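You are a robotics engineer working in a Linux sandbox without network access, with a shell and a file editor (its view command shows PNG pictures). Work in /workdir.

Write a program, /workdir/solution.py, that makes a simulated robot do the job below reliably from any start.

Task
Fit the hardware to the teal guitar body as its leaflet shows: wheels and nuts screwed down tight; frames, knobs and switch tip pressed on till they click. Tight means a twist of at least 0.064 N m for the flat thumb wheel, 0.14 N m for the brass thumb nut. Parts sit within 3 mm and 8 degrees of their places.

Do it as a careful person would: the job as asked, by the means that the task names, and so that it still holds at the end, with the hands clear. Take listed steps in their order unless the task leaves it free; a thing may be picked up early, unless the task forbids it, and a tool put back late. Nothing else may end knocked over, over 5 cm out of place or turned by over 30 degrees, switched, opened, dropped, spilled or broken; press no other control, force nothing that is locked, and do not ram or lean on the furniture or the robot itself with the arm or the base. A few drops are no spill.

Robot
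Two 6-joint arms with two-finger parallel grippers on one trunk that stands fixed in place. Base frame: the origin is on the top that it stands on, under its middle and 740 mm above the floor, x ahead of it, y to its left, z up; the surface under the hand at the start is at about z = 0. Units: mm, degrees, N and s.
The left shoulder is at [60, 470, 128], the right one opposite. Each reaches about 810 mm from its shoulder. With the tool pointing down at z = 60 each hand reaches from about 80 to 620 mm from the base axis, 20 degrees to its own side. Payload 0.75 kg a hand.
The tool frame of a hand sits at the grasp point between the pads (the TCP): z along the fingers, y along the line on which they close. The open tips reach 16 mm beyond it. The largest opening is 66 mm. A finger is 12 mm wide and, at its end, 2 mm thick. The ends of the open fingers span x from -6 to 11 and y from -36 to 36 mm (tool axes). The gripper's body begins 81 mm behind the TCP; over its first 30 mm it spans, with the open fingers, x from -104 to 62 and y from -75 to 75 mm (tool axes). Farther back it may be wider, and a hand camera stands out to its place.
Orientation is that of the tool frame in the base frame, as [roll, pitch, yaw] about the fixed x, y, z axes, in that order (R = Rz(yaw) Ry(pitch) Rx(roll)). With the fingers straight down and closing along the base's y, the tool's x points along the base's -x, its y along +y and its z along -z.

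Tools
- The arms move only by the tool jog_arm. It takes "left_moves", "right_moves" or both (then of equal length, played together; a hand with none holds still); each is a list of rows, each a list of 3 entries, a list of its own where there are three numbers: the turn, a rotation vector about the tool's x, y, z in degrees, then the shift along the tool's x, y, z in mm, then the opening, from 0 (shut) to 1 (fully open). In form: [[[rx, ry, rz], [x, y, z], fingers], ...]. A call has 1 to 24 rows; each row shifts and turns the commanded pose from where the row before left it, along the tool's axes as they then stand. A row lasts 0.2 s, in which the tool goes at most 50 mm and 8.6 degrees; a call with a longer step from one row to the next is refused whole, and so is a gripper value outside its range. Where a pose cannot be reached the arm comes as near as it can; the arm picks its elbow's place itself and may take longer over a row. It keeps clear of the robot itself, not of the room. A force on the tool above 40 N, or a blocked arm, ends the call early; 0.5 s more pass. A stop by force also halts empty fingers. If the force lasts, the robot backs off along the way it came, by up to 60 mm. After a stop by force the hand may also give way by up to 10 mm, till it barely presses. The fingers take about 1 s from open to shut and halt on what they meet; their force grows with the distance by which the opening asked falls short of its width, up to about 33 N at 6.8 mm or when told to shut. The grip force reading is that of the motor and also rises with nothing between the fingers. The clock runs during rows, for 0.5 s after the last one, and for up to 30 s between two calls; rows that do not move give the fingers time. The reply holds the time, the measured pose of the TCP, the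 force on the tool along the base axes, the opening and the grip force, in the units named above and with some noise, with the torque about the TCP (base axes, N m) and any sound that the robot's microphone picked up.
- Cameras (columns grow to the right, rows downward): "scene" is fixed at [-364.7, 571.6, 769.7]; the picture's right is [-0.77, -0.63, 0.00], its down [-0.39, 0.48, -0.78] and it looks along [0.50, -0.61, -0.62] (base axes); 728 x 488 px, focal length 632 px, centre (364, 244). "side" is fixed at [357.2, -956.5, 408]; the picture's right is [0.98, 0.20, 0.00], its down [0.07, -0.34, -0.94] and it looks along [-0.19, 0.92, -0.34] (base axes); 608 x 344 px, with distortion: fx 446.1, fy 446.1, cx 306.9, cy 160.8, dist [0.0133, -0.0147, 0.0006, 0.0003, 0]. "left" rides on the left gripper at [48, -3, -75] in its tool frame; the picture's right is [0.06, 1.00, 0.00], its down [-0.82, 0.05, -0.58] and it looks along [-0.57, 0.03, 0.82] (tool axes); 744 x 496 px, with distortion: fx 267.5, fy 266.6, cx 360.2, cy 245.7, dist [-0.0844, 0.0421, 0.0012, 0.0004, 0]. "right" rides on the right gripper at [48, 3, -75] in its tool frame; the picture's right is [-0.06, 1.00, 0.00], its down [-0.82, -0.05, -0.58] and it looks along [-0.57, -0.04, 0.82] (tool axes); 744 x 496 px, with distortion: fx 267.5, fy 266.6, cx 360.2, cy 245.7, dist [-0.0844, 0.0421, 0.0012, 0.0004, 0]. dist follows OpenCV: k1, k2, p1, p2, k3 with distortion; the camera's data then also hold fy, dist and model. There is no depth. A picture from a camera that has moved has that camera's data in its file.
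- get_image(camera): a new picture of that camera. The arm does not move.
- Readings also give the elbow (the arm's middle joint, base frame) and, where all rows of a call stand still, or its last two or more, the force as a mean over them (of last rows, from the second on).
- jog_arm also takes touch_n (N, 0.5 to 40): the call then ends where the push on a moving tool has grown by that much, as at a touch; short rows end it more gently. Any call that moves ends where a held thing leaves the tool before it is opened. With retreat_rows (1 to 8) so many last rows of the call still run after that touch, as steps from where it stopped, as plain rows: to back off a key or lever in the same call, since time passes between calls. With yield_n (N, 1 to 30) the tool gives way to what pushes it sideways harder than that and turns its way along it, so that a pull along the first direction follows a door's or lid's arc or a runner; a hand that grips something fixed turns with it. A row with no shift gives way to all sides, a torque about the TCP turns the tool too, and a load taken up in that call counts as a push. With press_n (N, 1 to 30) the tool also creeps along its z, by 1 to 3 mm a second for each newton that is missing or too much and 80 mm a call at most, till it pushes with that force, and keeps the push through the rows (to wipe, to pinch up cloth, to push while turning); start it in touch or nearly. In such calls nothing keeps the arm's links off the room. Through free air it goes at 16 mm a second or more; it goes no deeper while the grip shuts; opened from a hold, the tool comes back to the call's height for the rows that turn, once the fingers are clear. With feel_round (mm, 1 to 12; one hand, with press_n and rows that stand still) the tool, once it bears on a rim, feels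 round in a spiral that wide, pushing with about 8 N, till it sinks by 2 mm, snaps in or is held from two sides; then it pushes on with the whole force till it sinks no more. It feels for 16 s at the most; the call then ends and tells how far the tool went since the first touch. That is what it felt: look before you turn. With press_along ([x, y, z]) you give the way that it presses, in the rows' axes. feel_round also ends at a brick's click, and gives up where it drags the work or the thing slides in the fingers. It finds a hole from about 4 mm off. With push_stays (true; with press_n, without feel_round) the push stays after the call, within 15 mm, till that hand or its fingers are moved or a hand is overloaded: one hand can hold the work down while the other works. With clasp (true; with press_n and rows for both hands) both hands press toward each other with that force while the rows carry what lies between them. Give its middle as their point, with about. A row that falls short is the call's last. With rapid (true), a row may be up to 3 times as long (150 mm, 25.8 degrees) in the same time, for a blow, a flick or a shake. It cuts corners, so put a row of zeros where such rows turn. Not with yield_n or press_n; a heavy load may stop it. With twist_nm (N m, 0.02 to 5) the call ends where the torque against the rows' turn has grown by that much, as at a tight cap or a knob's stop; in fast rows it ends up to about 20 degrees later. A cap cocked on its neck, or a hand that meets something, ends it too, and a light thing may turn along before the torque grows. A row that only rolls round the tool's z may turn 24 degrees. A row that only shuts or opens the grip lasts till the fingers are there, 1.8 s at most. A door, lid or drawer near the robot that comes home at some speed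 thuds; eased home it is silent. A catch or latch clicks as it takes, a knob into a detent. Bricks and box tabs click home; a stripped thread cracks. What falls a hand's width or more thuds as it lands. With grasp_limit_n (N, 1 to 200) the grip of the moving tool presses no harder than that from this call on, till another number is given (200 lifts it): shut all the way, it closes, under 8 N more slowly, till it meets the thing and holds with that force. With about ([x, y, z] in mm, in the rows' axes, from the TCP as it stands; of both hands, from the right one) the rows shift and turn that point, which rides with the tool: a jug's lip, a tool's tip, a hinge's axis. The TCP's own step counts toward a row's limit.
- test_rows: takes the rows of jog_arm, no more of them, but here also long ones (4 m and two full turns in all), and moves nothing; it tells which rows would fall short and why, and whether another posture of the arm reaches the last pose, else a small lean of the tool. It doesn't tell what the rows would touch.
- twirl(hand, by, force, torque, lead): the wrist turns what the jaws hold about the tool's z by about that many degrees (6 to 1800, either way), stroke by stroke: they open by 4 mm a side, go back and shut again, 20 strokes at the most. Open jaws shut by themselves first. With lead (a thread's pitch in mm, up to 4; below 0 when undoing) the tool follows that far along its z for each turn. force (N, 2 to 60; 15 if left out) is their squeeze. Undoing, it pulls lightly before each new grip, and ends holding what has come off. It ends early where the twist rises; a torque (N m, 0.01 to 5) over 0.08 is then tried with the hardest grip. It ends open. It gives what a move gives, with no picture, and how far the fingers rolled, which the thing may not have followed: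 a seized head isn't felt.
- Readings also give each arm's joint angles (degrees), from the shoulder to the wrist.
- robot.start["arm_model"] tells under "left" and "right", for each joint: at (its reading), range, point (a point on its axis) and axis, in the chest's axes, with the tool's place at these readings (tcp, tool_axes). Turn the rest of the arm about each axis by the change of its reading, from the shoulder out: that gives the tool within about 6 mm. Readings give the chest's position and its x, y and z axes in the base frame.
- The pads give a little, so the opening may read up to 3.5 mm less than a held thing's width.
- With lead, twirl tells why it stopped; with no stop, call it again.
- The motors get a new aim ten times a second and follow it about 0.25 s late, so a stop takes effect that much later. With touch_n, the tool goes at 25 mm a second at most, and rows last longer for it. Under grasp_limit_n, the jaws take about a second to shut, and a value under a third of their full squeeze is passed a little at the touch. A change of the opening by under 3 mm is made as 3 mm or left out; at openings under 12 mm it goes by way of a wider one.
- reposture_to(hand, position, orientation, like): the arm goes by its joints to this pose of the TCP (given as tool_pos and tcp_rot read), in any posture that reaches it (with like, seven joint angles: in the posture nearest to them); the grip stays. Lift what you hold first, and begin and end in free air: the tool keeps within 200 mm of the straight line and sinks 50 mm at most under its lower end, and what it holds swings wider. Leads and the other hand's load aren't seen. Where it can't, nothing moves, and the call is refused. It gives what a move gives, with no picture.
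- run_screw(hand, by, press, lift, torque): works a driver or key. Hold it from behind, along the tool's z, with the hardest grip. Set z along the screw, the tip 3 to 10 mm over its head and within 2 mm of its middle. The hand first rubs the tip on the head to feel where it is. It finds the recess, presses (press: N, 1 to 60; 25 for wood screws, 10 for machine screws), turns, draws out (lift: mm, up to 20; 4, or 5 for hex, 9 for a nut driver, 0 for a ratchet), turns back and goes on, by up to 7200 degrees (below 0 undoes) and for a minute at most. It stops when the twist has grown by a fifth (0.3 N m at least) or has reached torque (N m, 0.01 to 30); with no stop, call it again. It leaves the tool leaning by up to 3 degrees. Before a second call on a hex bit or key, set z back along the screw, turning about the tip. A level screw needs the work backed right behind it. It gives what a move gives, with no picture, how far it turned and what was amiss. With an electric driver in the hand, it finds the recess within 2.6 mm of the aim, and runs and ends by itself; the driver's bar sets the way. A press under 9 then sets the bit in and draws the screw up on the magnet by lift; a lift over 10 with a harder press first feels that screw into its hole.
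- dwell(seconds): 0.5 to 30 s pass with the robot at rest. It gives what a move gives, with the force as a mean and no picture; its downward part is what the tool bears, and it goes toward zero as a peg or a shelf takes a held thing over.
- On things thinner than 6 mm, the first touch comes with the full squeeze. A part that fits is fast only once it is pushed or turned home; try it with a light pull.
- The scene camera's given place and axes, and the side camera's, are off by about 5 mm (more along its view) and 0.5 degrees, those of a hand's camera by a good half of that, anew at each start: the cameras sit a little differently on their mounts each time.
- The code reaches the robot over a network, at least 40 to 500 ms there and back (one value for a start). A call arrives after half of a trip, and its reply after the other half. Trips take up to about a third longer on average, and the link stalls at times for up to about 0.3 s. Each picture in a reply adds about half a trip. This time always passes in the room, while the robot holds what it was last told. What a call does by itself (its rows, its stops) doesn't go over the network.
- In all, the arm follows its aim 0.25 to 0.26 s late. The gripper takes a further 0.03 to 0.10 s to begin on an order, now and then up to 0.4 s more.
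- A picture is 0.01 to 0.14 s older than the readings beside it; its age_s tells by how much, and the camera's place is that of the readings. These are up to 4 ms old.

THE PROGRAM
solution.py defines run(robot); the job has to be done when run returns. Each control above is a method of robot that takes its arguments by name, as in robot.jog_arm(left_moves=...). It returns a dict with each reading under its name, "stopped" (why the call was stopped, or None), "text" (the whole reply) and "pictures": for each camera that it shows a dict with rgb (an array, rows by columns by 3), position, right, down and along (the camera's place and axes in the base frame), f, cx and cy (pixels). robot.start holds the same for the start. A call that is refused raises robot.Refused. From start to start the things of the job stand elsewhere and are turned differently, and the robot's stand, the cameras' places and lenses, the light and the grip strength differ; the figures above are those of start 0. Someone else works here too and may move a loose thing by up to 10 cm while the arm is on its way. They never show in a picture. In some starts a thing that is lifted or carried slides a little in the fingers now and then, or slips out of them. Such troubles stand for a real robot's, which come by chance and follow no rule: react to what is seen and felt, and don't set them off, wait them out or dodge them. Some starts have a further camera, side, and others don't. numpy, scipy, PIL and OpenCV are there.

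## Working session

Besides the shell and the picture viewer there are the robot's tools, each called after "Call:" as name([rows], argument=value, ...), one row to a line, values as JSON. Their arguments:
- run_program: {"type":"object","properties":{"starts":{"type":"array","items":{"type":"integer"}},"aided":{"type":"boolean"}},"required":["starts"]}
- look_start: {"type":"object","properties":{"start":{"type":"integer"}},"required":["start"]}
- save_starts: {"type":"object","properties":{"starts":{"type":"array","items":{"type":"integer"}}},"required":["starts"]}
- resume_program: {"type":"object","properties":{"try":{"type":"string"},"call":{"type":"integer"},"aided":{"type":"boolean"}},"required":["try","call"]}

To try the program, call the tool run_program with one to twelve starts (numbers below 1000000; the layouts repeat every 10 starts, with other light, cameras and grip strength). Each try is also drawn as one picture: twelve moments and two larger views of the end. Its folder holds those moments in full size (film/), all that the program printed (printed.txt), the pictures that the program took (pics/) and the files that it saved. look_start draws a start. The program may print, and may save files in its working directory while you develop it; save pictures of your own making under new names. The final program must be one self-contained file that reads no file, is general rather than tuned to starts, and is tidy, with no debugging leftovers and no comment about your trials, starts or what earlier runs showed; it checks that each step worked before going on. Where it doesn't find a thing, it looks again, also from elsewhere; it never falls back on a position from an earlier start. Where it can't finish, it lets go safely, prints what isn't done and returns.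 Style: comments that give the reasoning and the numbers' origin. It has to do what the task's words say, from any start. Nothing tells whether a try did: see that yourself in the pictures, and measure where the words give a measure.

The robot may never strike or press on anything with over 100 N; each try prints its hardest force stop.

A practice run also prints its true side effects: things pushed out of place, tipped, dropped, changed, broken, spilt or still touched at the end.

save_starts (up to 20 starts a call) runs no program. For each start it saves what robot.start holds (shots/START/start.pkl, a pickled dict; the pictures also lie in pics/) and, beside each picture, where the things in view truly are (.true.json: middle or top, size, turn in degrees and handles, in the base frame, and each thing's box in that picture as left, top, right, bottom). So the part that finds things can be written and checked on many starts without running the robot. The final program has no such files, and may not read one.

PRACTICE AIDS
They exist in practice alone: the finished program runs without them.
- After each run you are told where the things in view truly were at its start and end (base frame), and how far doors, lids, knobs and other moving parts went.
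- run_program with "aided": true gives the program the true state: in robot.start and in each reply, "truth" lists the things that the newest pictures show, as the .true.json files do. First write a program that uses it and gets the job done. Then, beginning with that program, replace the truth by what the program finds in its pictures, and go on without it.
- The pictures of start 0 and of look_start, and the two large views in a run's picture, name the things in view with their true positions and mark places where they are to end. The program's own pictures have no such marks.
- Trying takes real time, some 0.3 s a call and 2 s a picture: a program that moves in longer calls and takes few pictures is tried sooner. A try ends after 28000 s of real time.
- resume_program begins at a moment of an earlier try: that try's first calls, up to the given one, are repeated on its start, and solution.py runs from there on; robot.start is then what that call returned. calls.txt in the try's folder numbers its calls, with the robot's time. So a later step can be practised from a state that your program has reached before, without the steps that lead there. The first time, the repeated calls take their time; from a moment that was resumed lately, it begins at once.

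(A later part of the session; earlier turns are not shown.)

```bash
cd /workdir && cat src/7*
```

```text
# ---------------------------------------------------------------- finding the parts

class Mosaic:
    """The edges of many pictures, laid into a plan of the bench at any height.

    Only edges that truly lie at that height fall on the same spot in all the pictures.
    """

    CELL, BLUR = 1.5, 1.6
    SLANT = 1.2   # tangent of the steepest slant at which a picture is still used

    def __init__(self, pictures):
        self.pictures = pictures
        eyes = np.array([picture.camera[:3, 3] for picture in pictures])
        self.corner = (eyes[:, :2] - eyes[:, 2:]).min(0).clip((-100, -560), None)
        far = (eyes[:, :2] + eyes[:, 2:]).max(0).clip(None, (720, 560))
        self.size = tuple(((far - self.corner) / self.CELL).astype(int))
        cells = np.stack(np.meshgrid(*[np.arange(2, n, 4) for n in self.size], indexing="ij"), -1)
        points = np.dstack([self.corner + cells * self.CELL, np.full(cells.shape[:2], 15)])
        views = sum(picture.shows(picture.pixels(points)) & self.steep(points - picture.camera[:3, 3])
                    for picture in pictures)
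        self.views = cv2.resize(views.astype(np.float32), self.size[::-1]).clip(1, None)

    def steep(self, rays):
        return norm(rays[..., :2], axis=-1) < -self.SLANT * rays[..., 2]

    def draw(self, points, steps, weights, size):
        """Two planes with the length of the edges in each cell, by their doubled direction angle."""
        cells = np.round(points / self.CELL).astype(int)
        inside = np.all((cells >= 0) & (cells < size), axis=1)
        values = (weights * (steps @ (1, 1j)) ** 2 / (norm(steps, axis=1) + 1e-9))[inside]
        index = np.ravel_multi_index(cells[inside].T, size)
        return [np.bincount(index, part, np.prod(size)).reshape(size).astype(np.float32)
                for part in (values.real, values.imag)]

    def plan(self, height):
        ends, weights = [], []
        for picture in self.pictures:
            rays, strength = picture.edge_rays()
            rays, eye = rays @ picture.camera[:3, :3].T, picture.camera[:3, 3]
            steep = self.steep(rays[:, 0])
            ends.append(eye[:2] + rays[steep, :, :2] / rays[steep, :, 2:] * (height - eye[2]))
            weights.append(strength[steep])
        ends = np.vstack(ends) - self.corner
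        planes = self.draw(ends.mean(1), ends[:, 1] - ends[:, 0], np.concatenate(weights), self.size)
        planes = [cv2.GaussianBlur(plane / self.views, (0, 0), self.BLUR / self.CELL) for plane in planes]
        return [plane / (np.hypot(*planes) / 0.4).clip(1) for plane in planes]

    def matches(self, shape, rest, period, allowed, count):
        """The poses at which a shape, lying as in rest but shifted and turned, fits the edges best."""
        points, directions = shape.contour(apply(inv(rest), (0, 0, 1e4)), smallest=8)
        points, directions = apply(rest, points), directions @ rest[:3, :3].T
        height = np.percentile(points[:, 2], 60)
        top = np.abs(points[:, 2] - height) < (3.5 if lean(rest) < 0.1 else 9)
        points, directions = points[top], directions[top]
        across = points[:, :2] / np.abs(points[:, :2]).max(0)
        sides = np.eye(4)[np.c_[across, -across].argmax(1)]
        radius = norm(points[:, :2], axis=1).max()
        half, planes, found = int(radius / self.CELL) + 2, self.plan(height), []
        for yaw in np.arange(0, max(period, 1e-3), min(3.5 / radius, 0.26)):
            at, along = (apply(turn(2, yaw), a)[:, :2] for a in (points, directions))
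            pattern = self.draw(at + half * self.CELL, along, 1 / len(at), (2 * half + 1,) * 2)
            score = sum(cv2.filter2D(a, -1, b, borderType=cv2.BORDER_CONSTANT) for a, b in zip(planes, pattern))
            peaks = np.argwhere((score > 0.1) & (score >= 0.9 * cv2.dilate(score, np.ones((5, 5)))))
            peaks = peaks[allowed(self.corner + peaks * self.CELL)]
            # One long edge can outdo a small part, so the two weakest of its four sides count.
            wanted = (along @ (1, 1j)) ** 2
            uv = (peaks[:, None] + at / self.CELL)[..., ::-1]
            each = lookup(planes[0], uv) * wanted.real + lookup(planes[1], uv) * wanted.imag
            merit = np.sort(each @ sides / sides.sum(0).clip(1), axis=1)[:, :2].mean(1)
            found += [(merit[i], self.corner + peaks[i] * self.CELL, yaw) for i in np.argsort(-merit)[:200]]
        chosen = []
        for merit, at, yaw in sorted(found, key=lambda f: -f[0]):
            # A part on its side looks much the same from either end, so both ends get a chance.
            if len(chosen) < count and all(norm(at - other) > 9 or abs(wrap(yaw - turned)) > 0.45 * period > 1.5
                                           for other, turned in chosen):
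                chosen.append((at, yaw))
        return [standing(*at, 0, yaw) @ rest for at, yaw in chosen]


def shown(picture, shape, T):
    """The share of a shape's edges that a picture can show."""
    points = shape.contour(apply(inv(T), picture.camera[:3, 3]))[0]
    seen = apply(inv(picture.camera) @ T, points)
    return np.mean((seen[:, 2] > 15) & picture.shows(picture.project(seen)))


def appraise(pictures, shape, T, others=()):
    """Fit a shape in each of the nearest pictures that show it: its pose, mean support and the fits."""
    centre = apply(T, corner_points(shape).mean(0))
    near = sorted(pictures, key=lambda picture: norm(picture.camera[:3, 3] - centre))[:8]
    fits = []
    for picture in [picture for picture in near if shown(picture, shape, T) > 0.75][:4]:
        # Away from the guitar, where the arms were surveyed, a picture's pose is some mm off.
        start = search([picture], shape, [T], grid((5, 1), (5, 1), (0, 1)), keep=1)[0]
        fits.append((picture, fit([picture], shape, start, (2, 2, 0.7, 0.01, 0.01, 0.07), (),
                                  (3, 2, 1.5), pivot=shift(*centre))))
    if not fits:
        return T, 0.0, []
    weights = np.array([f.support for _, f in fits]) + 1e-3
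    step = np.average([to_vector(inv(T) @ f.pose) for _, f in fits], 0, weights ** 4)
    return T @ from_vector(step), weights.mean(), fits


def tint(picture, shape, T):
    """A shape's colour against the wood round it, as logarithms: brightness, and blue over red."""
    rims = corner_points(shape)
    centre = rims.mean(0)
    inside = picture.pixels(apply(T, centre + 0.75 * (rims - centre)))
    around = picture.pixels(apply(T, centre) + along_circle(norm(rims - centre, axis=1).max() + 12, 0)[0])
    rgb, wood = (lookup(picture.fine, uv[picture.shows(uv) | ~picture.shows(uv).any()]) + 3
                 for uv in (inside, around))
    rgb = np.log(rgb / np.median(wood, 0))
    return np.percentile(rgb.mean(1), 35), np.median(rgb[:, 2] - rgb[:, 0])


def colour_gap(kind, fits):
    """How unlike the kind a fitted thing looks."""
    if kind.shape is PICKUP:
        # Glare can make a black cover bright, but never over half as bright as its steel poles.
        poles = np.array([points.mean(0) for points, _ in PICKUP.marks])
        cover, steel = ([np.median(lookup(picture.fine, picture.pixels(apply(f.pose, points)))) + 3
                         for picture, f in fits] for points in (poles * (0, 1, 1), poles))
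        return float((np.mean(np.divide(cover, steel)) > 0.7) != (kind is SILVER_PICKUP))
    # Glare bleaches brass, so the yellowest view counts.
    tints = np.array([tint(picture, kind.shape, f.pose) for picture, f in fits])
    return (0.3 * abs(tints[:, 0].mean().clip(BLACK[0], SILVER[0]) - kind.colour[0])
            + abs(tints[:, 1].min().clip(-0.3, 0.4) - np.clip(kind.colour[1], -0.3, 0.4)))


def rests(kind, odd):
    """The ways in which a part may lie: its pose, the turn after which it looks the same, its floor.

    The odd ones are on the guitar, on its side, and half on a rack's edge.
    """
    usual, period = np.eye(4), 0 if kind.spins == ROUND else 2 * np.pi / kind.spins
    if kind is SWITCH_TIP:
        usual, period = lying(kind), 2 * np.pi
    if not odd:
        return [(shift(z=z) @ usual, period, min(z, BOARD)) for z in {0, BOARD, BOARD + kind.perch}]
    ways = [(shift(z=BODY_HEIGHT) @ usual, period, BODY_HEIGHT)]
    if kind.spins == ROUND and kind.height > 5:
        ways += [(shift(z=z) @ lying(kind), 2 * np.pi, z) for z in (0, BOARD, BODY_HEIGHT) if kind is not SWITCH_TIP]
        for angle in (-20, 20) if kind is SWITCH_TIP else (18, 32):
            tipped = turn(0, angle * DEG) @ usual
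            ways.append((shift(z=-underside(kind, tipped)) @ tipped, 2 * np.pi, BOARD))
    return ways


def spot(picture, kind, T, reach, floors):
    """Fit a part that lies within reach of the pose T, in a picture from close by.

    floors are the heights of what it may lie on; with more than one it may also be tilted.
    """
    centre, upright = shift(*middle(kind, T)), lean(T) < 8 * DEG
    if kind.spins < ROUND:
        yaws = np.arange(-0.6 * reach, 0.6 * reach + 1, 2)
    else:
        yaws = [0] if upright or reach < 5 else np.arange(0, 360, 15)
    lifts = np.subtract(floors, underside(kind, T)) if reach > 5 else [0]
    poses = [shift(z=z) @ centre @ turn(2, yaw * DEG) @ inv(centre) @ T for yaw in yaws for z in lifts]
    spin = 1e-4 if kind.spins == ROUND and upright else 0.1

    def refit(start, tilt):
        return fit([picture], kind.shape, start, (4, 4, 1.2, tilt, tilt, spin), pivot=shift(*middle(kind, start)))

    starts = search([picture], kind.shape, poses, grid((reach, 0.8), (reach, 0.8), (0, 1)), keep=5)
    best = max((refit(start, 0.01) for start in starts), key=lambda f: f.support)
    if len(floors) > 1 and best.support < 0.75:
        tilted = max((refit(refit(start, 0.2).pose, 0.2) for start in starts), key=lambda f: f.support)
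        return tilted if tilted.support > best.support + 0.15 else best
    return best


def squared(kind, grip):
    """A part's pose in the tool's axes once the jaws have squared it up and centred it."""
    centre, axis = apply(grip, (0, 0, kind.grip)), grip[:3, 2]
    across = grip[:3, 0] * np.sign(grip[1, 0]) if kind.spins < ROUND else (0, 1, 0) - axis[1] * axis
    righting = Rotation.align_vectors([(0, 1, 0)], [across])[0].as_matrix()
    return pose(righting, centre * (1, 0, 1)) @ shift(*-centre) @ grip


def spot_in_hand(pictures, kind, grip):
    """Fit a held part, in the tool's axes.  It can only slide down, or turn about the closing line."""
    down = -pictures[-1].tool[2, :3]
    pads = shift(*PAD) @ turn(1, np.arctan2(down[0], down[2]))
    pictures = [copy(picture) for picture in pictures]
    for picture in pictures:
        picture.camera = picture.arm.mount
    spread = np.array([0.7, 0.3, 1.6, 0.015, 0.03, 0.1 if kind is PICKGUARD else 0.015])
    near = fit(pictures, kind.shape, grip, spread, pivot=pads)
    if near.support < 0.9:
        poses = [pads @ turn(1, a * DEG) @ inv(pads) @ grip for a in range(-24, 25, 4)]
        far = max((fit(pictures, kind.shape, T, spread * (2, 1, 1, 1, 3, 1), pivot=pads)
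                   for T in search(pictures, kind.shape, poses, grid((9, 0.7), (0, 1), (9, 0.7)))),
                  key=lambda f: f.support)
        if far.support > near.support + 0.15:
            return far
    return near


def spot_seated(picture, step, place, others):
    """Fit a part at its place: home, or caught higher up, level or tipped."""
    kind, heights = step.kind, np.arange(0, step.entry - step.seat + 2, 3)
    home = fit([picture], kind.shape, place, (1, 1, 2, 0.04, 0.04, 0.03), others)
    if home.support > 0.9 * kind.clarity:
        return home
    tips = [np.eye(4)] + [turn(axis, angle * DEG) for axis in (0, 1) for angle in (-16, -8, 8, 16)]
    poses = [shift(z=z) @ place @ tip for z in heights for tip in tips]
    caught = max((fit([picture], kind.shape, T, (2, 2, 2, 0.1, 0.1, 0.05), others)
                  for T in search([picture], kind.shape, poses, grid((4, 1), (4, 1), (0, 1)), keep=5)),
                 key=lambda f: f.support)
    return caught if caught.support > home.support + 0.15 else home


def spot_body(picture, body, others, reach=0):
    """Fit the body near a pose; others are the things that may hide some of it."""
    starts = [body]
    if reach:
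        starts += search([picture], BODY, [body @ turn(2, a * DEG) for a in range(-4, 5)],
                         grid((reach, 1), (reach, 1), (0, 1)), blur=1.5, keep=2)
    return max((fit([picture], BODY, T, (3, 3, 2, 0.01, 0.01, 0.02), others, (5, 3, 2, 1.5)) for T in starts),
               key=lambda f: f.support)


def disc(radius, at):
    return along_circle(radius, 0, at)[0][:, :2]


class Part:
    def __init__(self, kind, pose):
        self.kind, self.pose = kind, pose


class Bench:
    """What is known to be where."""

    def __init__(self, arms, body):
        self.body, self.loose, self.done, self.racks = body, [], [], {}
        self.phantoms = []   # the parts that seemed to be somewhere from afar, and were not
        # Till the leaflet has been found, all the bench behind the guitar is left alone.
        self.card, self.card_margin = standing(*apply(body, (175, 60, 0))[:2], 0), 90
        octagon = 110 * np.c_[np.cos((np.arange(8) + 0.5) * np.pi / 4), np.sin((np.arange(8) + 0.5) * np.pi / 4)]
        # The robot's trunk and the arms' feet, and the other jobs that lie left and right of this one.
        self.fixtures = [(75, disc(48, (0, 0))), (500, disc(30, (-15, 0))),
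                         (40, rectangle(1000, 400, (300, 675))), (300, rectangle(300, 400, (660, 700))),
                         (100, rectangle(1000, 300, (300, -750)))]
        for arm in arms:
            self.fixtures += [(14, octagon + arm.shoulder[:2]), (300, disc(66, arm.shoulder[:2]))]

    def seat(self, step, body=None):
        return (self.body if body is None else body) @ standing(*step.at, step.seat, step.yaw)

    def fitted(self, body=None, without=None):
        return [(step.kind.shape, self.seat(step, body)) for step in self.done if step is not without]

    def spare(self, kind):
        return [part for part in self.loose if part.kind is kind]

    def terrain(self, without=None, racks=True):
        things = [(BODY, self.body)] + self.fitted()
        things += [(part.kind.shape, part.pose) for part in self.loose if part is not without]
        things += [(rack if racks else Shape(rack.solids[:1]), T) for rack, T in self.racks.items()]
        found = [column for thing in things for column in columns(*thing)]
        found.append((self.body[2, 3], apply(self.body, body_outline(6)[0])[:, :2]))
        # The leaflet leans back as a staircase; behind it stands the wall.
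        for depth in range(0, 160, 10):
            strip = rectangle(200 - depth, CARD_WIDTH + 2 * self.card_margin, (100 + depth / 2, 0))
            found.append(((depth + 15) * np.tan(CARD_SLOPE), apply(self.card, np.c_[strip, np.zeros(4)])[:, :2]))
        found.append((500, rectangle(400, 1800, (self.card[0, 3] + 360, 0))))
        return Terrain(self.fixtures + found)

    def find_card(self, pictures):
        starts = [self.card @ turn(2, yaw * DEG) @ turn(1, -CARD_SLOPE) for yaw in np.arange(-9, 10, 1.5)]
        best = max((fit(pictures, CARD, T, (20, 20, 2, 0.003, 0.003, 0.1), pivot=shift(*T[:3, 3]), reaches=(8, 5, 3, 2))
                    for T in search(pictures, CARD, starts, grid((75, 3), (120, 3), (0, 1)), blur=2.5)),
                   key=lambda f: f.support)
        if best.support > 0.35:
            self.card, self.card_margin = standing(*best.pose[:2, 3], 0, heading(best.pose)), 10

    def floors(self, part):
        """The heights at which a part may lie: at a rack it may be beside it, on its board or perched."""
        floor, terrain = underside(part.kind, part.pose), self.terrain(without=part, racks=False)
        rims = apply(part.pose, corner_points(part.kind.shape))
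        heights = [z for z in {0, BOARD, BOARD + part.kind.perch}
                   if terrain.at(terrain.offers(min(z, BOARD)), rims).any() and abs(z - floor) < 9]
        return heights or [floor]

    def missing(self, kind):
        return sum(step.kind is kind and step not in self.done for step in STEPS) - len(self.spare(kind))

    def find_parts(self, pictures):
        """Find the racks in the pictures, and add the missing parts that they show to the loose ones."""
        if not pictures:
            return
        mosaic = Mosaic(pictures)
        for rack in (WHEEL_RACK, RING_RACK):
            self.find_rack(rack, mosaic)
        for odd in (False, True):
            for kind in KINDS:
                if self.missing(kind) > 0:
                    self.find_kind(kind, mosaic, odd)

    def find_rack(self, rack, mosaic):
        terrain = self.terrain(racks=False)
        for T in mosaic.matches(rack, np.eye(4), np.pi, lambda at: terrain.at(terrain.heights, at) < 25, 2):
            T, support, fits = appraise(mosaic.pictures, rack, T)
            note('   rack', fmt(T), round(support, 2), len(fits))   #D
            if support > 0.62 and np.median(terrain.at(terrain.near, apply(T, rack.solids[0].top[0]))) < 10:
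                self.racks[rack] = standing(*T[:2, 3], 0, heading(T))
                return

    def taken(self):
        """A map of where a part cannot have its middle, as a known one is there."""
        things = self.fitted() + [(part.kind.shape, part.pose) for part in self.loose]
        parts = Terrain([column for thing in things for column in columns(*thing)])
        return parts.grown(parts.heights, 5) > 0

    def find_kind(self, kind, mosaic, odd):
        terrain, taken, found = self.terrain(racks=False), self.taken(), []
        for rest, period, floor in rests(kind, odd):
            # A part may be on a rack that has not been found.
            allowed = terrain.offers(0 if floor == BOARD and len(self.racks) < 2 else floor) & ~taken
            for T in mosaic.matches(kind.shape, rest, period, lambda at: terrain.at(allowed, at), 6):
                T, support, fits = appraise(mosaic.pictures, kind.shape, T)
                # From afar a true part has three quarters of its clarity or more, other things about 0.6.
                merit = support / kind.clarity - 0.2 * sum(
                    part.kind is kind and norm(middle(kind, T) - middle(kind, part.pose)) < 10
                    for part in self.phantoms)
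                if merit > 0.68:
                    gap = colour_gap(kind, fits) if floor < BODY_HEIGHT else 0
                    # At a wrong height the pictures disagree about where it is.
                    scatter = norm(np.std([middle(kind, f.pose) for _, f in fits], 0))
                    note('   cand', kind.name, fmt(T), round(merit, 2), round(gap, 2), round(scatter, 1), len(fits))   #D
                    found += [(merit - gap / 2 - scatter / 20, T)] if gap < 0.55 else []
        for _, T in sorted(found, key=lambda f: -f[0]):
            rims = apply(T, corner_points(kind.shape))
            if self.missing(kind) > 0 and terrain.at(taken, rims).mean() < 0.5 and not terrain.at(taken, rims.mean(0)):
                self.loose.append(Part(kind, T))
                taken = self.taken()
```

```bash
cd /workdir && cat src/8* && cat dev/harness.py dev/all.py
```

```text
# ---------------------------------------------------------------- the job

# Body points, camera yaws and distances for the survey; each arm looks at its own half.
SURVEY_VIEWS = {
    "right": [((0, -40), 45, 260), ((0, -70), 100, 200), ((-70, -60), 0, 190), ((30, -60), 60, 165),
              ((-80, -90), 130, 165)],
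    "left": [((0, 110), -45, 260), ((0, 90), -100, 200), ((-60, 110), 0, 190), ((50, 120), -60, 165),
             ((-60, 100), -130, 165)]}
STROKE = 160 * DEG    # the last joint turns this far each way, 20 degrees short of its stops
# The twist reading holds up to 0.14 N m of friction; beyond that, these are 1.6 times what is asked or more.
TIGHT = {THUMB_WHEEL: 0.30, THUMB_NUT: 0.36}


def level(T):
    return standing(*T[:2, 3], BODY_HEIGHT, heading(T))


class Job:
    def __init__(self, robot):
        self.robot, self.bench = robot, None
        self.arms = [Arm(robot, side) for side in ("right", "left")]
        # The arm at work; the kind of part that it holds, if any, and that part's pose in its tool's axes.
        self.arm, self.held, self.grip = self.arms[0], None, None
        self.body = None      # the body's pose in that hand's last picture
        self.thread = None    # the angle that a part which has caught its thread has yet to turn
        self.last_seen = {}

    # -------- getting about and looking

    def go(self, arm, T):
        """Travel with one arm, after the other has made way."""
        terrain = self.bench.terrain()
        if arm is not self.arm:
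            travel(self.arm, terrain, parking(self.arm))
        self.arm = arm
        load = apply(self.grip, corner_points(self.held.shape)) if self.held else np.zeros((0, 3))
        travel(arm, terrain, T, load)

    def view(self, arm, point, distance, yaw=0.0, pitch=0.0):
        """A list with a picture of the point, which is empty if the arm cannot get to see it."""
        if arm is not self.arm:
            self.go(self.arm, parking(self.arm))
        T = viewpoint(arm, self.bench.terrain(), np.array(point, float), distance, yaw, pitch)
        if T is None:
            return []
        self.go(arm, T)
        return [arm.look()]

    def survey(self):
        """Find the cameras' mounts, the body, the joints' offsets and the leaflet."""
        for arm in self.arms:
            for data in (self.robot.start["pictures"][arm.side], None):
                mount, support = find_mount(data or arm.snap(), arm.told_mount, arm.width)
                note(arm.side, 'mount', round(support, 2), fv(inv(arm.told_mount) @ mount))   #D
                if data:
                    arm.follow([parking(arm)])
                if support > 0.5:
                    arm.mount = mount
                    break
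        survey = Survey(self.arms, search_body(Picture(self.robot.get_image(camera="scene")["pictures"]["scene"])))
        self.bench = Bench(self.arms, survey.body)
        card_views = []
        for arm in self.arms:
            sights = 0
            for at, yaw, distance in SURVEY_VIEWS[arm.side] * 2:
                for picture in self.view(arm, apply(survey.body, (*at, 0)), distance, yaw * DEG):
                    found = fit([picture], BODY, survey.body if sights else search_body(picture),
                                [10] * 3 + [0.07] * 3, reaches=(16, 12, 8, 5, 3, 2, 1.5), prior=survey.body)
                    note('survey', arm.side, fv(inv(survey.body) @ found.pose), round(found.support, 2))   #D
                    if found.support > 0.7:
                        survey.add(arm, picture, found)
                        self.bench.body, sights = level(survey.body), sights + 1
                if sights == len(SURVEY_VIEWS[arm.side]):
                    break
            if sights < 2:
                raise Trouble(f"the {arm.side} hand's camera does not find the guitar")
            side = np.sign(arm.shoulder[1])
            card_views += self.view(arm, (survey.body[0, 3] + 240, 90 * side, 90), 330, -20 * DEG * side, -35 * DEG)
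        for picture in card_views:
            picture.arm.locate(picture)
        self.bench.find_card(card_views)
        note('body', fmt(self.bench.body), 'card', fmt(self.bench.card), [arm.offsets / DEG for arm in self.arms])   #D

    def scan(self, yaw=0.0, distance=240):
        """Pictures of the bench on both sides of the guitar, and between it and the trunk."""
        pictures = []
        for arm in sorted(self.arms, key=lambda arm: arm is not self.arm):
            side = np.sign(arm.shoulder[1])
            row = [(x, 305 * side - 25) for x in range(610, 0, -65)]
            for at in row + [(70, 170 * side), (140, 130 * side), (110, 50 * side)]:
                pictures += self.view(arm, (*at, 0), distance, -yaw * side, 15 * DEG)
        return pictures

    def look_around(self, point):
        """Pictures from all round a point, with the nearer arm."""
        arm = min(self.arms, key=lambda arm: norm(arm.shoulder - point))
        ring = [(50, 0), (0, 50), (-50, 0), (0, -50), (0, 0)]
        return [picture for i, (x, y) in enumerate(ring)
                for picture in self.view(arm, (point[0] + x, point[1] + y, 0), 215, (i % 3 - 1) * 30 * DEG, 10 * DEG)]

    def seek(self, kind):
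        """Find a part again: first where it was last seen, then on the guitar, then all over."""
        bench = self.bench
        for pictures in (lambda: self.look_around(self.last_seen.get(kind, bench.body[:3, 3])),
                         lambda: self.look_around(bench.body[:3, 3]) + self.scan(),
                         lambda: self.scan(50 * DEG, 200)):
            bench.find_parts(pictures())
            note('seek', kind.name, [fmt(part.pose) for part in bench.loose if part.kind is kind])   #D
            if any(part.kind is kind for part in bench.loose):
                return
        raise Trouble("it is nowhere to be seen")

    # -------- taking up and putting down

    def plan(self, part, step):
        return plan(self.arms, self.bench.terrain(without=part), step.kind, part.pose,
                    self.bench.seat(step), step.entry - step.seat + HOVERS[0], step.finish == "screw")

    def fetch(self, step):
        """Get a part into a hand that can fit it, with new grips on the way if need be."""
        for _ in range(8):
            if not any(part.kind is step.kind for part in self.bench.loose):
                self.seek(step.kind)
            way, part = min(((self.plan(part, step), part) for part in self.bench.loose if part.kind is step.kind),
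                            key=lambda option: option[0].cost)
            note('plan', part.kind.name, way.arm.side, round(way.cost, 1), fmt(part.pose), 'tool', fmt(way.pick @ DOWN), way.final or fmt(way.goal))   #D
            if not np.isfinite(way.cost):
                raise Trouble("it lies where no hand can take it")
            if self.pick(part, way):
                if way.final:
                    return
                self.put_down([way.goal])
        raise Trouble("it could not be got into a hand")

    def pick(self, part, way):
        """Take up a part; False if a close look calls for a new plan."""
        arm, kind = way.arm, part.kind
        part.pose, hold = way.start, inv(way.start) @ way.pick
        arm.opening = min(kind.width + OPEN_GAP, FULL_OPENING)
        self.go(arm, shift(z=PICK_RISE) @ way.pick)
        floors = self.bench.floors(part)
        # The scan's pictures place a part to 10 mm, this hand's first one to 1 mm.
        for reach in (14, 3):
            picture = arm.look()
            found = spot(picture, kind, part.pose, reach, floors)
            note('spot', fv(inv(part.pose) @ found.pose), 'z %.1f' % underside(kind, found.pose), round(found.support, 2), found.count)   #D
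            crop(picture, [(kind.shape, found.pose)], middle(kind, found.pose), 'spot', P=found.pose)   #D
            if found.support < 0.5:
                self.bench.loose.remove(part)
                self.last_seen[kind] = middle(kind, part.pose)
                return False
            turned, part.pose = norm(to_vector(inv(part.pose) @ found.pose)[3:]), found.pose
            if turned > 12 * DEG or not arm.reaches(part.pose @ hold):
                return False
            if reach > 3:
                arm.move(shift(z=22) @ part.pose @ hold)
        arm.ease(part.pose @ hold)
        note('at grip', arm.miss(part.pose @ hold))   #D
        arm.set_fingers(0)
        self.held, self.grip = kind, squared(kind, inv(arm.tool) @ part.pose)
        self.bench.loose.remove(part)
        note('shut', arm.width, arm.miss(part.pose @ hold))   #D
        arm.move(shift(z=30) @ arm.tool, 8)
        self.check_grip()
        return True

    def check_grip(self):
        """The pads give by up to 3.5 mm; jaws that are closer than that hold nothing."""
        self.last_seen[self.held] = apply(self.arm.tool, PAD)
        if self.arm.width < self.held.width - 5:
            raise Trouble("it is not between the fingers")

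    def see_held(self, pictures):
        """Add a picture to those of the held part, and fit its pose between the fingers in all."""
        self.check_grip()
        pictures.append(self.arm.look())
        found = spot_in_hand(pictures, self.held, self.grip)
        note('in hand', fv(shift(*-PAD) @ found.pose @ inv(self.grip) @ shift(*PAD)), round(found.support, 2), found.count, 'w', self.arm.width)   #D
        return found

    def suiting(self, goals, rise):
        """Of these poses for the held part and all their spins, the one that suits its grip best."""
        goals = np.concatenate([spun(self.held, goal) for goal in goals])
        cost, _ = effort(self.arm, self.bench.terrain(), goals @ inv(self.grip), self.held.width + SHUT_GAP, rise)
        return goals[cost.argmin()] if np.isfinite(cost.min()) else None

    def put_down(self, spots=()):
        """Put the held part on the bench, at one of these spots if the grip allows."""
        arm, kind = self.arm, self.held
        self.grip = self.see_held([]).pose
        goal = self.suiting(spots, PICK_RISE) if spots else None
        if goal is None:
            goal = self.suiting(free_spots(self.bench.terrain(), kind), PICK_RISE)
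        if goal is None:
            raise Trouble("there is no place to put it down")
        self.go(arm, shift(z=30) @ goal @ inv(self.grip))
        self.grip = self.see_held([]).pose
        for height in (20, 13, 6):
            arm.move(shift(z=height) @ goal @ inv(self.grip))
        sunk = arm.lower(goal @ inv(self.grip), 12)
        note('put down', fmt(goal), 'sunk %.1f' % sunk)   #D
        self.bench.loose.append(Part(kind, shift(*arm.miss(goal @ inv(self.grip))) @ goal))
        self.let_go()

    def let_go(self):
        arm = self.arm
        arm.relax()
        arm.set_fingers(self.held.width + RELEASE_GAP)
        self.held = None
        arm.move(shift(z=35) @ arm.tool, 8)

    # -------- fitting

    def see_place(self, picture, step, seat, hiding, reach=0):
        """Where a picture shows the pose seat, which is in the body's axes."""
        body = self.body
        found = spot_body(picture, body, self.bench.fitted(body) + hiding, reach)
        note('  body', fv(inv(body @ seat) @ found.pose @ seat), round(found.support, 2), found.count)   #D
        if found.support < 0.5:
            raise Trouble("the guitar is not where it was")
        self.body, self.bench.body = found.pose, level(found.pose)
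        if step.kind is not CREAM_FRAME:
            return self.body @ seat
        # A frame has to go over its pickup, which has a millimetre of play in its cavity.
        pickup = self.body @ seat @ shift(z=-CAVITY_DEPTH)
        found = fit([picture], PICKUP, pickup, (0.7, 0.7, 0.1, 0.003, 0.003, 0.02), hiding, (3, 2, 1.5))
        note('  pickup', fv(inv(pickup) @ found.pose), round(found.support, 2))   #D
        return found.pose @ shift(z=CAVITY_DEPTH)

    def align(self, step):
        """Bring the held part over its place; returns its pose when seated.

        Part and place are measured in one picture, so the arm's own errors drop out.
        """
        arm, above = self.arm, step.entry - step.seat
        goal = self.suiting([self.bench.seat(step)], above + HOVERS[0])
        if goal is None:
            self.put_down()
            raise Trouble("the grip does not suit the place")
        self.body, seat = self.bench.body, inv(self.bench.body) @ goal
        self.go(arm, shift(z=above + HOVERS[0]) @ goal @ inv(self.grip))
        grip, pictures = self.grip, []
        for height in HOVERS:
            if height < HOVERS[0]:
                arm.move(shift(z=above + height) @ goal @ inv(grip))
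            grip, support, *_ = self.see_held(pictures)
            picture = pictures[-1]
            hiding = [(step.kind.shape, picture.tool @ grip)]
            goal = self.see_place(picture, step, seat, hiding, 12 if height == HOVERS[0] else 0)
        crop(picture, hiding + [(BODY, self.body)] + self.bench.fitted(self.body), middle(step.kind, picture.tool @ grip), 'align', P=picture.tool @ grip, B=self.body)   #D
        self.grip = grip
        if support < 0.4:
            self.put_down()
            raise Trouble("it has turned in the fingers")
        return goal

    def insert(self, step, goal):
        """Lower the held part onto its post or into its cavity, till it rests."""
        arm, depth = self.arm, step.entry - step.rest
        entry = shift(z=step.entry - step.seat) @ goal @ inv(self.grip)
        arm.ease(shift(z=3) @ entry, heights=(0,))
        note('hover', arm.miss(entry))   #D
        sunk = arm.lower(entry, depth + 3)
        if sunk < 1.5:
            arm.feel()
            note('felt', arm.miss(entry), arm.force)   #D
            sunk = arm.lower(shift(*arm.miss(entry)[:2]) @ entry, depth + 3)
        note('lowered', arm.miss(entry), 'of %.1f' % depth, truth_of(step, goal))   #D
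        # The part's height between the fingers is known to 3 mm; a click or a thread will tell more.
        if sunk < (1.5 if step.finish else depth - 3.5):
            raise Trouble("it did not go onto its place")

    def clicked(self):
        """A catch snaps as it takes and pops as it lets go."""
        sounds = re.findall("snap|click|pop", " ".join(self.arm.sounds))
        return bool(sounds) and sounds[-1] != "pop"

    def press(self):
        """Push harder and harder till the part clicks; it slides in the fingers from about 28 N."""
        arm, start = self.arm, self.arm.tool
        for force in range(12, 33, 4):
            arm.push(shift(z=arm.miss(start)[2]) @ start, force)
            note('push', force, arm.miss(start), arm.force, arm.width, arm.sounds)   #D
            if self.clicked():
                return
        raise Trouble("it did not click")

    def regrip(self, step):
        """Take a part on its thread anew, with the hand turned back for a full stroke."""
        arm, kind = self.arm, step.kind
        seat = standing(*step.at, step.seat + max(self.thread, 0) / (2 * np.pi))
        hold = shift(z=kind.grip) @ DOWN @ shift(*-PAD)
        # Any wider, the fingers would sweep the frame beside a wheel.
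        opening = kind.width + (8 if kind is THUMB_WHEEL else 13)
        if self.held:
            arm.relax()
            arm.set_fingers(opening)
            self.held = None
            arm.roll(-STROKE - arm.q[5], self.grip[0, 3])
        else:
            arm.opening, self.body = opening, self.bench.body
            options = spun(kind, self.body @ seat) @ hold
            self.go(arm, shift(z=25) @ options[np.abs(arm.angles(options)[:, 5] + STROKE).argmin()])
        place = self.see_place(arm.look(), step, seat, [(kind.shape, self.body @ seat)], 6)
        place = place @ turn(2, heading(inv(place) @ arm.tool @ DOWN))
        # From the pads' edge, 3 mm off their middle, the fingers walk off the part under load.
        off = apply(inv(place @ hold) @ arm.tool, PAD) - PAD
        note('regrip', off, truth_of(step, place))   #D
        if np.any(np.abs(off) > (2, 2.5, 2)):
            arm.follow([shift(z=z) @ place @ hold for z in (12, 24, 24, 20)])
            arm.ease(place @ hold)
            note('  again', apply(inv(place @ hold) @ arm.tool, PAD) - PAD)   #D
        arm.set_fingers(0)
        self.held, self.grip = kind, squared(kind, inv(arm.tool) @ place)
        if not -4 < arm.width - kind.width < 1.5:
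            raise Trouble("the fingers do not find it on its post")

    def stroke(self, step, angle, **options):
        """Turn the part by up to this angle, with a new grip if need be; False if the twist stops it."""
        arm = self.arm
        if not self.held or STROKE - arm.q[5] < min(angle, 70 * DEG):
            self.regrip(step)
        before = arm.q[5]
        free = arm.roll(min(angle, STROKE - before), self.grip[0, 3], **options)
        self.thread -= arm.q[5] - before
        return free

    def catch_thread(self, step):
        """Give the part its first turn before letting go of it, and try it with a light pull."""
        arm, before = self.arm, self.arm.q[5]
        arm.roll(STROKE - before, self.grip[0, 3], twist_nm=0.1)
        start = arm.tool
        arm.move(shift(z=5) @ start, touching=True)
        note('pull', arm.miss(start), arm.force)   #D
        if arm.miss(start)[2] > 1.5:
            raise Trouble("it has not caught its thread")
        arm.relax()
        self.thread = (step.rest - step.seat) * 2 * np.pi - (arm.q[5] - before)

    def screw(self, step):
        """Turn a part down its thread, which has a pitch of 1 mm, and tighten it."""
        arm = self.arm
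        # Fast strokes overshoot, so they end 30 degrees before the seat; the twist stop is a guard.
        for _ in range(12):
            if self.thread < 35 * DEG:
                break
            free = self.stroke(step, self.thread - 30 * DEG, twist_nm=0.1)
            note('stroke left %.0f tw %.2f w %.1f' % (self.thread / DEG, arm.twist, arm.width), arm.force, truth_of(step, arm.tool))   #D
            if not free and self.thread < np.pi:
                break
        twists = []   #D
        for _ in range(150):
            self.stroke(step, 3 * DEG)
            twists.append(round(float(arm.twist), 2))   #D
            if arm.twist > TIGHT[step.kind]:
                note('tight %.0f' % (self.thread / DEG), twists[-12:], arm.width, 'x %.1f' % self.grip[0, 3], truth_of(step, arm.tool))   #D
                return
        note('not tight', twists)   #D
        raise Trouble("it does not get tight")

    def inspect(self, step):
        """Check in a picture that the part sits in its place."""
        picture, seat = self.arm.look(), standing(*step.at, step.seat, step.yaw)
        place = self.see_place(picture, step, seat, [(step.kind.shape, self.body @ seat)], 6)
        found = fit([picture], step.kind.shape, place, (1, 1, 2, 0.04, 0.04, 0.03), self.bench.fitted(self.body))
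        off = to_vector(inv(place) @ found.pose)
        note('inspect', fv(inv(place) @ found.pose), round(found.support, 2), found.count, truth_of(step, place))   #D
        crop(picture, [(step.kind.shape, found.pose)], middle(step.kind, found.pose), 'done', P=found.pose, B=self.body)   #D

    def back_off(self):
        """After trouble, get the hand clear: with its part if it still has one that is loose."""
        arm = self.arm
        if self.held and (self.thread is not None or arm.width < self.held.width - 5):
            self.last_seen[self.held] = apply(arm.tool, PAD)
            self.let_go()
        else:
            arm.relax()
            arm.move(shift(z=30) @ arm.tool, 8)

    def do(self, step):
        self.thread = None
        for attempt in range(5):
            note('=====', STEPS.index(step), step.kind.name, attempt)   #D
            try:
                if self.thread is None:
                    if not self.held:
                        self.fetch(step)
                    goal = self.align(step)
                    self.arm.sounds.clear()
                    self.insert(step, goal)
                    if step.finish == "press":
                        self.press()
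                    if step.finish == "screw":
                        self.catch_thread(step)
                if step.finish == "screw":
                    self.screw(step)
                self.let_go()
                self.inspect(step)
                self.bench.done.append(step)
                return
            except Trouble as trouble:
                note('TROUBLE', trouble)   #D
                self.back_off()
        if self.held:
            self.put_down()

    def run(self, steps):
        self.survey()
        pictures = self.scan()
        self.bench.find_parts(pictures)
        self.bench.find_racks(pictures)
        note('missing', [kind.name for kind in KINDS if self.bench.missing(kind)])   #D
        for step in steps:
            self.do(step)
        self.go(self.arm, parking(self.arm))


HOVERS = (32, 18, 9)   # heights over its place from which a held part is looked at


# ================================================================ DEV ONLY
import pickle, time, traceback, os
np.set_printoptions(precision=2, suppress=True, linewidth=220)
class Spy:
    def __init__(s, robot):
        s._r = robot; s.start = robot.start; s.Refused = robot.Refused; s.log = []; s.n = 0; s.truth = {}; s.notes = open('notes.txt', 'w')
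        s.take(robot.start)
    def take(s, r):
        s.last_truth = r.get('truth')
    def __getattr__(s, name):
        f = getattr(s._r, name)
        def g(**k):
            t = time.time()
            try: r = f(**k)
            except s.Refused as e:
                s.n += 1; note('REFUSED', name, e); raise
            s.n += 1
            if name == 'get_image': s.take(r)
            s.log.append((s.n, name, k, {a: b for a, b in r.items() if a != 'pictures'} if isinstance(r, dict) else r))
            if name != 'get_image' and 'every row is in reach' not in r['text']:
                txt = r['text'] if isinstance(r, dict) else str(r)
                ex = [l for l in txt.split('\n') if l and not l.startswith(('left_', 'right_', 'chest', 'clock', 'stops so far')) and 'joints allow' not in l]
                if ex or r.get('stopped'): note('  <', name if name != 'jog_arm' else '', *(f'{a}={np.round(b, 2) if a != "hand" else b}' for a, b in k.items() if not a.endswith('moves')), short(' | '.join(ex) or str(r.get('stopped'))))
            return r
        return g
SPY = None
def short(t):
    for a, b in (('; the commanded pose is now the measured one', ' [cmd=meas]'), ("; the commanded pose now lies on the row's line, as far along as the tool got", ' [cmd on line]'), ('stopped in row', 'row'), (' (right hand)', ''), (' (left hand)', ''), ('tool went since the first touch', 'went'), ('the force on the tool changed by as much as was asked', 'touch'), ('the torque grew by the amount asked', 'twist'), ('it sank and bears again, or is held from two sides', 'sank')): t = t.replace(a, b)
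    return t[:400]
def note(*a):
    print(f'[{SPY.n}]' if SPY else '', *a, file=SPY.notes if SPY else None, flush=True)
def fmt(T):
    return '(%.1f %.1f %.1f|%.1f %.1f %.1f)' % (*T[:3, 3], *Rotation.from_matrix(T[:3, :3]).as_euler('xyz', degrees=True))
def fv(T):
    v = to_vector(T); return '(%.2f %.2f %.2f|%.2f %.2f %.2f)' % (*v[:3], *(v[3:] / DEG))
def overlay(picture, items, name, zoom=2, crop=None):
    im = (255 * (picture.lens['rgb'] / 255.) ** .7).astype(np.uint8)[:, :, ::-1]
    im = cv2.resize(im, None, fx=zoom, fy=zoom, interpolation=cv2.INTER_CUBIC)
    for k, (shape, T) in enumerate(items):
        pts, _ = visible_edges(picture, shape, T, [it for j, it in enumerate(items) if j != k and hasattr(it[0], 'hides')])
        for u, v in (picture.pixels(apply(T, pts)) + .5) * zoom - .5:
            cv2.circle(im, (int(u * 8), int(v * 8)), 6, [(0, 0, 255), (255, 0, 255), (0, 255, 0), (255, 128, 0)][k % 4], -1, cv2.LINE_AA, 3)
    if crop: im = im[crop[1] * zoom:crop[3] * zoom, crop[0] * zoom:crop[2] * zoom]
    cv2.putText(im, str(name), (4, 16), 0, .55, (0, 255, 255), 1)
    if name: cv2.imwrite(f'o_{SPY.n if SPY else 0:04d}_{name}.jpg', im, [1, 88])
    return im
KEPT = []
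def keep(picture, tag='', **extra):
    KEPT.append(dict(n=SPY.n, tag=tag, data=picture.lens, camera=picture.camera, tool=getattr(picture, 'tool', None), q=getattr(picture, 'q', None), free=picture.free > .5, truth=SPY.last_truth, **extra))
def dev(main):
    def run(robot):
        global SPY
        SPY = Spy(robot); t = time.time(); c = time.process_time()
        try: main(SPY)
        except Exception: note(traceback.format_exc()); print(traceback.format_exc()[-700:])
        finally:
            note('real %.0f cpu %.0f' % (time.time() - t, time.process_time() - c))
            pickle.dump(SPY.log, open('log.pkl', 'wb')); pickle.dump(KEPT, open('kept.pkl', 'wb'))
    return run

def crop(p, items, at, name, size=360, **extra):
    keep(p, name, **extra); r = max(75, 1.25 * np.abs(p.pixels(apply(items[0][1], corner_points(items[0][0]))) - p.pixels(np.array([at]))).max()) if items else 110
    uv = p.pixels(np.array([at]))[0]; z = size / 2 / r
    M = np.array([[z, 0, z * (r - uv[0])], [0, z, z * (r - uv[1])]])
    im = cv2.warpAffine((255 * (p.lens['rgb'] / 255) ** .7).astype(np.uint8)[:, :, ::-1], M, (size, size), flags=cv2.INTER_CUBIC)
    for k, (shape, T) in enumerate(items[:2]):
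        pts, _ = visible_edges(p, shape, T, [it for j, it in enumerate(items) if j != k])
        for u, v in p.pixels(apply(T, pts)) @ M[:, :2].T + M[:, 2]: cv2.circle(im, (int(u * 8), int(v * 8)), 6, [(0, 0, 255), (255, 0, 255)][k], -1, cv2.LINE_AA, 3)
    cv2.putText(im, f'{SPY.n} {name}', (3, 14), 0, .5, (0, 255, 255), 1); cv2.imwrite(f'c_{SPY.n:04d}.jpg', im, [1, 90])
def truth_of(step, T):
    ts = [t for t in SPY.log[-1][3].get('truth') or SPY.last_truth or [] if step.kind.name.split()[-1] == t['name'].split()[-1]]
    if not ts: return ''
    t = min(ts, key=lambda t: norm(np.array(t['centre'][:2]) - T[:2, 3])); return f"T{t['centre'][:2]} yaw {t['yaw']} tilt {t['tilt']} z {t['foot_top_z']}"
run = dev(lambda robot: Job(robot).run(STEPS))
```

View /workdir/start0/pics/000_scene.png

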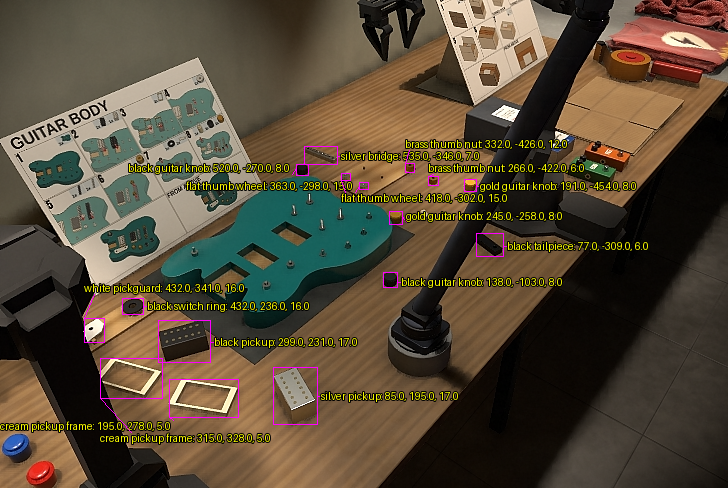

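```bash
cd /workdir && cat tmp/t5.py tmp/d1.py tmp/sub.py tmp/t8.py tmp/s.sh tmp/n.sh tmp/show.py; cat tmp/ld.py
```

```text
exec(open('tmp/ld.py').read())
LOG=[]
def note(*a): LOG.append(' '.join(map(str,a)))
def one(run):
    cv2.setNumThreads(1); LOG.clear()
    P,B,T,arms=scanset(run); t=time.time(); b=Bench(list(arms.values()),B)
    b.find_card([p for p in P if p.tag=='card']); P=[p for p in P if p.tag=='scan']
    b.find_parts(P); s=f'{run} {time.time()-t:.0f}s card {fmt(b.card)} missing {[k.name for k in KINDS if b.missing(k)]}'
    for p in b.loose:
        tt=min(T,key=lambda t:norm(np.array(t['centre'][:2])-p.pose[:2,3])); d=p.pose[:3,3]-(*tt['centre'][:2],tt['foot_top_z'][0])
        if p.kind is SWITCH_TIP: s+=f'\n    tip {fmt(p.pose)} '+' '.join(l[-15:-2]+';' for l in LOG if 'tip' in l); tip=p
        elif not all(w in tt['name'] for w in p.kind.name.split()) or norm(d[:2])>12 or abs(d[2])>3.5: s+=f'\n    ?? {p.kind.name} {tt["name"]} {d}'
    s+=' racks '+' '.join(fmt(T) for T in b.racks.values())+' '.join(l[-7:] for l in LOG if 'rack' in l)
    pickle.dump((b.card,[(p.kind.name,p.pose) for p in b.loose],list(b.racks.values())),open(f'tmp/bench_{run}.pkl','wb')); open(f'tmp/cand_{run}.txt','w').write('\n'.join(LOG))
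    im=np.zeros((260,260,3),np.uint8)
    if not b.missing(SWITCH_TIP):
        p=appraise(P,TIP,tip.pose)[2][0][0]; u,v=p.pixels(tip.pose[None,:3,3])[0].astype(int); big=np.pad(overlay(p,[(TIP,tip.pose)],'',3),((130,130),(130,130),(0,0))); im=big[3*v:3*v+260,3*u:3*u+260]
    return s,im
if __name__=='__main__':
    from multiprocessing import Pool
    R=Pool(2).map(one,SCANS); print('\n'.join(r[0] for r in R)); mont([r[1] for r in R],5)
exec(open('tmp/ld.py').read())
Arm.allows=lambda s,T:True
def bench(run):
    B,cal=pickle.load(open(glob.glob(f'runs/{run}*/cal.pkl')[0],'rb')); arms=[]
    for side,off,m in cal: a=Arm(FakeRobot(0),side); a.offsets=off; a.mount=m; arms.append(a)
    b=Bench(arms,B); card,parts,racks=pickle.load(open(f'tmp/bench_{run}.pkl','rb')); b.card,b.card_margin=card,10
    K={k.name:k for k in KINDS}; b.loose=[Part(K[n],p) for n,p in parts]; b.racks=dict(zip((WHEEL_RACK,RING_RACK),racks))
    return b,arms
if __name__=='__main__':
  for run in SCANS:
    b,arms=bench(run); print(run[4:], ' '.join(''.join(w[0] for w in p.kind.name.split()).upper()+'(%.0f,%.0f,%.0f|%.0f)'%(*p.pose[:3,3],heading(p.pose)/DEG) for p in b.loose), 'racks',*[fmt(T) for T in b.racks.values()])
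  b,arms=bench('018_start4'); tip=[p for p in b.loose if p.kind is SWITCH_TIP][0]; print(fmt(tip.pose))
  tip.pose=pose(Rotation.from_euler('xyz',[90,0,-45.2],degrees=True).as_matrix(),(362.8,-413.7,12.2))
  h=holds(arms[0],b.terrain(without=tip),SWITCH_TIP,tip.pose); print(np.isfinite(h.cost).sum(), h.cost.min())
  b.loose.append(Part(THUMB_NUT,pose(Rotation.from_euler('xyz',[-90,-15,-78.5],degrees=True).as_matrix(),(328.2,-411.5,9.3))))
  h=holds(arms[0],b.terrain(without=tip),SWITCH_TIP,tip.pose); print(np.isfinite(h.cost).sum(), h.cost.min())
import os; os.chdir('/workdir')
def sub(p,*pairs):
    s=open(p).read()
    for a,b in zip(pairs[::2],pairs[1::2]):
        if isinstance(a,tuple):
            i=s.index(a[0]); j=s.index(a[1],i) if a[1] else len(s); s=s[:i]+b+s[j:]
        else:
            assert a in s,a; s=s.replace(a,b)
    open(p,'w').write(s)
exec(open('tmp/ld.py').read())
def one(run):
    cv2.setNumThreads(1)
    B,cal=pickle.load(open(glob.glob(f'runs/{run}*/cal.pkl')[0],'rb')); arms=[]
    for side,off,m in cal: a=Arm(FakeRobot(0),side); a.offsets=off; a.mount=m; arms.append(a)
    b=Bench(arms,B); card,parts,racks=pickle.load(open(f'tmp/bench_{run}.pkl','rb')); b.card,b.card_margin=card,10
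    K={k.name:k for k in KINDS}; b.loose=[Part(K[n],p) for n,p in parts]; b.racks=dict(zip((WHEEL_RACK,RING_RACK),racks)); s=run[4:]+':'; t=time.time()
    for p in b.loose:
        if 'black knob'==p.kind.name: p.pose[2,3]=0
    for step in STEPS:
        s+=' '+''.join(w[0] for w in step.kind.name.split()).upper()[:2]+step.kind.name[-1]
        for k in range(4):
            way,part=min(((plan(arms,b.terrain(without=p),step.kind,p.pose,b.seat(step),step.entry-step.seat+32,step.finish=='screw'),p) for p in b.loose if p.kind is step.kind),key=lambda o:o[0].cost)
            sl=lambda T:np.arccos(-T[2,2])/DEG
            s+=f'{way.arm.side[0]}{way.cost:.0f}'
            a,c=sl(way.pick),sl(way.goal@inv(way.start)@way.pick)
            if max(a,c)>17: s+=f'({a:.0f},{c:.0f})'
            if way.final or not np.isfinite(way.cost): break
            s+='>[%.0f,%.0f%s]'%(*way.goal[:2,3],'L' if lean(way.goal)>1 else ''); part.pose=way.goal
        b.loose.remove(part); b.done.append(step)
    return s+f' {time.time()-t:.0f}s'
if __name__=='__main__':
    from multiprocessing import Pool
    print('\n'.join(Pool(2).map(one,SCANS)))
#!/bin/bash
# compact per-step summary: s.sh RUN
python3 - "$@" <<'P'
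import sys,re,glob
for d in sorted(glob.glob(f'/workdir/runs/{sys.argv[1]}*')):
    out=[]; L=open(d+'/notes.txt').read().split('\n')
    for l in L:
        m=re.match(r'\[(\d+)\] +(.*)',l)
        if not m:
            if 'Error' in l or 'Trouble:' in l: out.append(' !!'+l[:150])
            continue
        n,t=m.groups(); w=t.split()
        if w[0]=='=====': out.append(f' |{w[1]}' if w[-1]=='0' else '')
        elif w[0]=='TROUBLE': out.append(f' @{n}!{re.sub(r"stopped in row .*?: ","",t[8:])[:28]}!')
        elif w[0] in('felt','reset','seek','again','drag'): out.append(w[0][0])
        elif t.startswith('put down'): out.append('P')
        elif w[0]=='missing' and w[1]!='[]': out.append(' '+t)
        elif w[0]=='real': out.append(' '+t)
        elif w[0]=='REFUSED': out.append(' REFUSED')
    print(d.split('/')[-1]+':'+''.join(out))
P
cat /workdir/runs/$1*/notes.txt | sed 's/  */ /g; s/\.0\([],| )]\)/\1/g' | cut -c1-${2:-200}
import sys,glob,cv2,numpy as np
run=glob.glob(f'/workdir/runs/{sys.argv[1]}*')[0]
rs=[[int(x) for x in (a.split('-')*2)[:2]] for a in sys.argv[2:]] or [(0,9999)]
fs=[f for f in sorted(glob.glob(run+'/c_*.*')) if any(lo<=int(f.split('c_')[-1][:4])<=hi for lo,hi in rs)][:30]
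ims=[cv2.imread(f) for f in fs];cols=3 if len(ims)<=6 else 4 if len(ims)<=12 else 5
h=max(i.shape[0] for i in ims);w=max(i.shape[1] for i in ims);M=np.zeros(((len(ims)+cols-1)//cols*h,cols*w,3),np.uint8)
for k,i in enumerate(ims): M[k//cols*h:k//cols*h+i.shape[0],k%cols*w:k%cols*w+i.shape[1]]=i
cv2.imwrite('/workdir/tmp/a.png',M)
import pickle,glob,sys,time,os
os.chdir('/workdir')
for f in sorted(glob.glob('src/[0-9]*.py')): exec(compile(open(f).read(),f,'exec'))
exec(open('dev/harness.py').read())
class FakeRobot:
    def __init__(s,n=0): s.start=pickle.load(open(f'shots/{n}/start.pkl','rb'))
def log(run): return pickle.load(open(glob.glob(f'runs/{run}*/log.pkl')[0],'rb'))
def kept(run): return pickle.load(open(glob.glob(f'runs/{run}*/kept.pkl')[0],'rb'))
def picof(k):
    p=Picture(k['data'],k['camera']);p.free=k['free'].astype(np.float32);p.tool=k['tool'];p.q=k['q'];return p
def mont(ims, cols, name='tmp/a.png'):
    h=max(i.shape[0] for i in ims); ww=max(i.shape[1] for i in ims)
    M=np.zeros(((len(ims)+cols-1)//cols*h,cols*ww,3),np.uint8)
    for k,i in enumerate(ims): M[k//cols*h:k//cols*h+i.shape[0],k%cols*ww:k%cols*ww+i.shape[1]]=i
    cv2.imwrite(name,M)
FakeRobot.dwell=lambda s,**k:s.start
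FakeRobot.get_image=lambda s,**k:s.start
SCANS=['017_start0']+[f'018_start{n}' for n in (11,2,13,4,15,6,17,8,19)]
def scanset(run):
    """pictures re-located with the final calibration, body, truth"""
    import json
    B,cal=pickle.load(open(glob.glob(f'runs/{run}*/cal.pkl')[0],'rb')); arms={}
    n=int(run.split('start')[1])
    for side,off,m in cal: a=arms[side]=Arm(FakeRobot(n%20),side); a.offsets=off; a.mount=m
    P=[];T={}
    for k in kept(run):
        for t in k['truth'] or []: T[(t['name'],tuple(t['centre']))]=t
        if k['tag']=='scene': continue
        p=picof(k); p.side=k['side']; p.tag=k['tag']; arms[p.side].locate(p); P.append(p)
    return P,B,list(T.values()),arms
```

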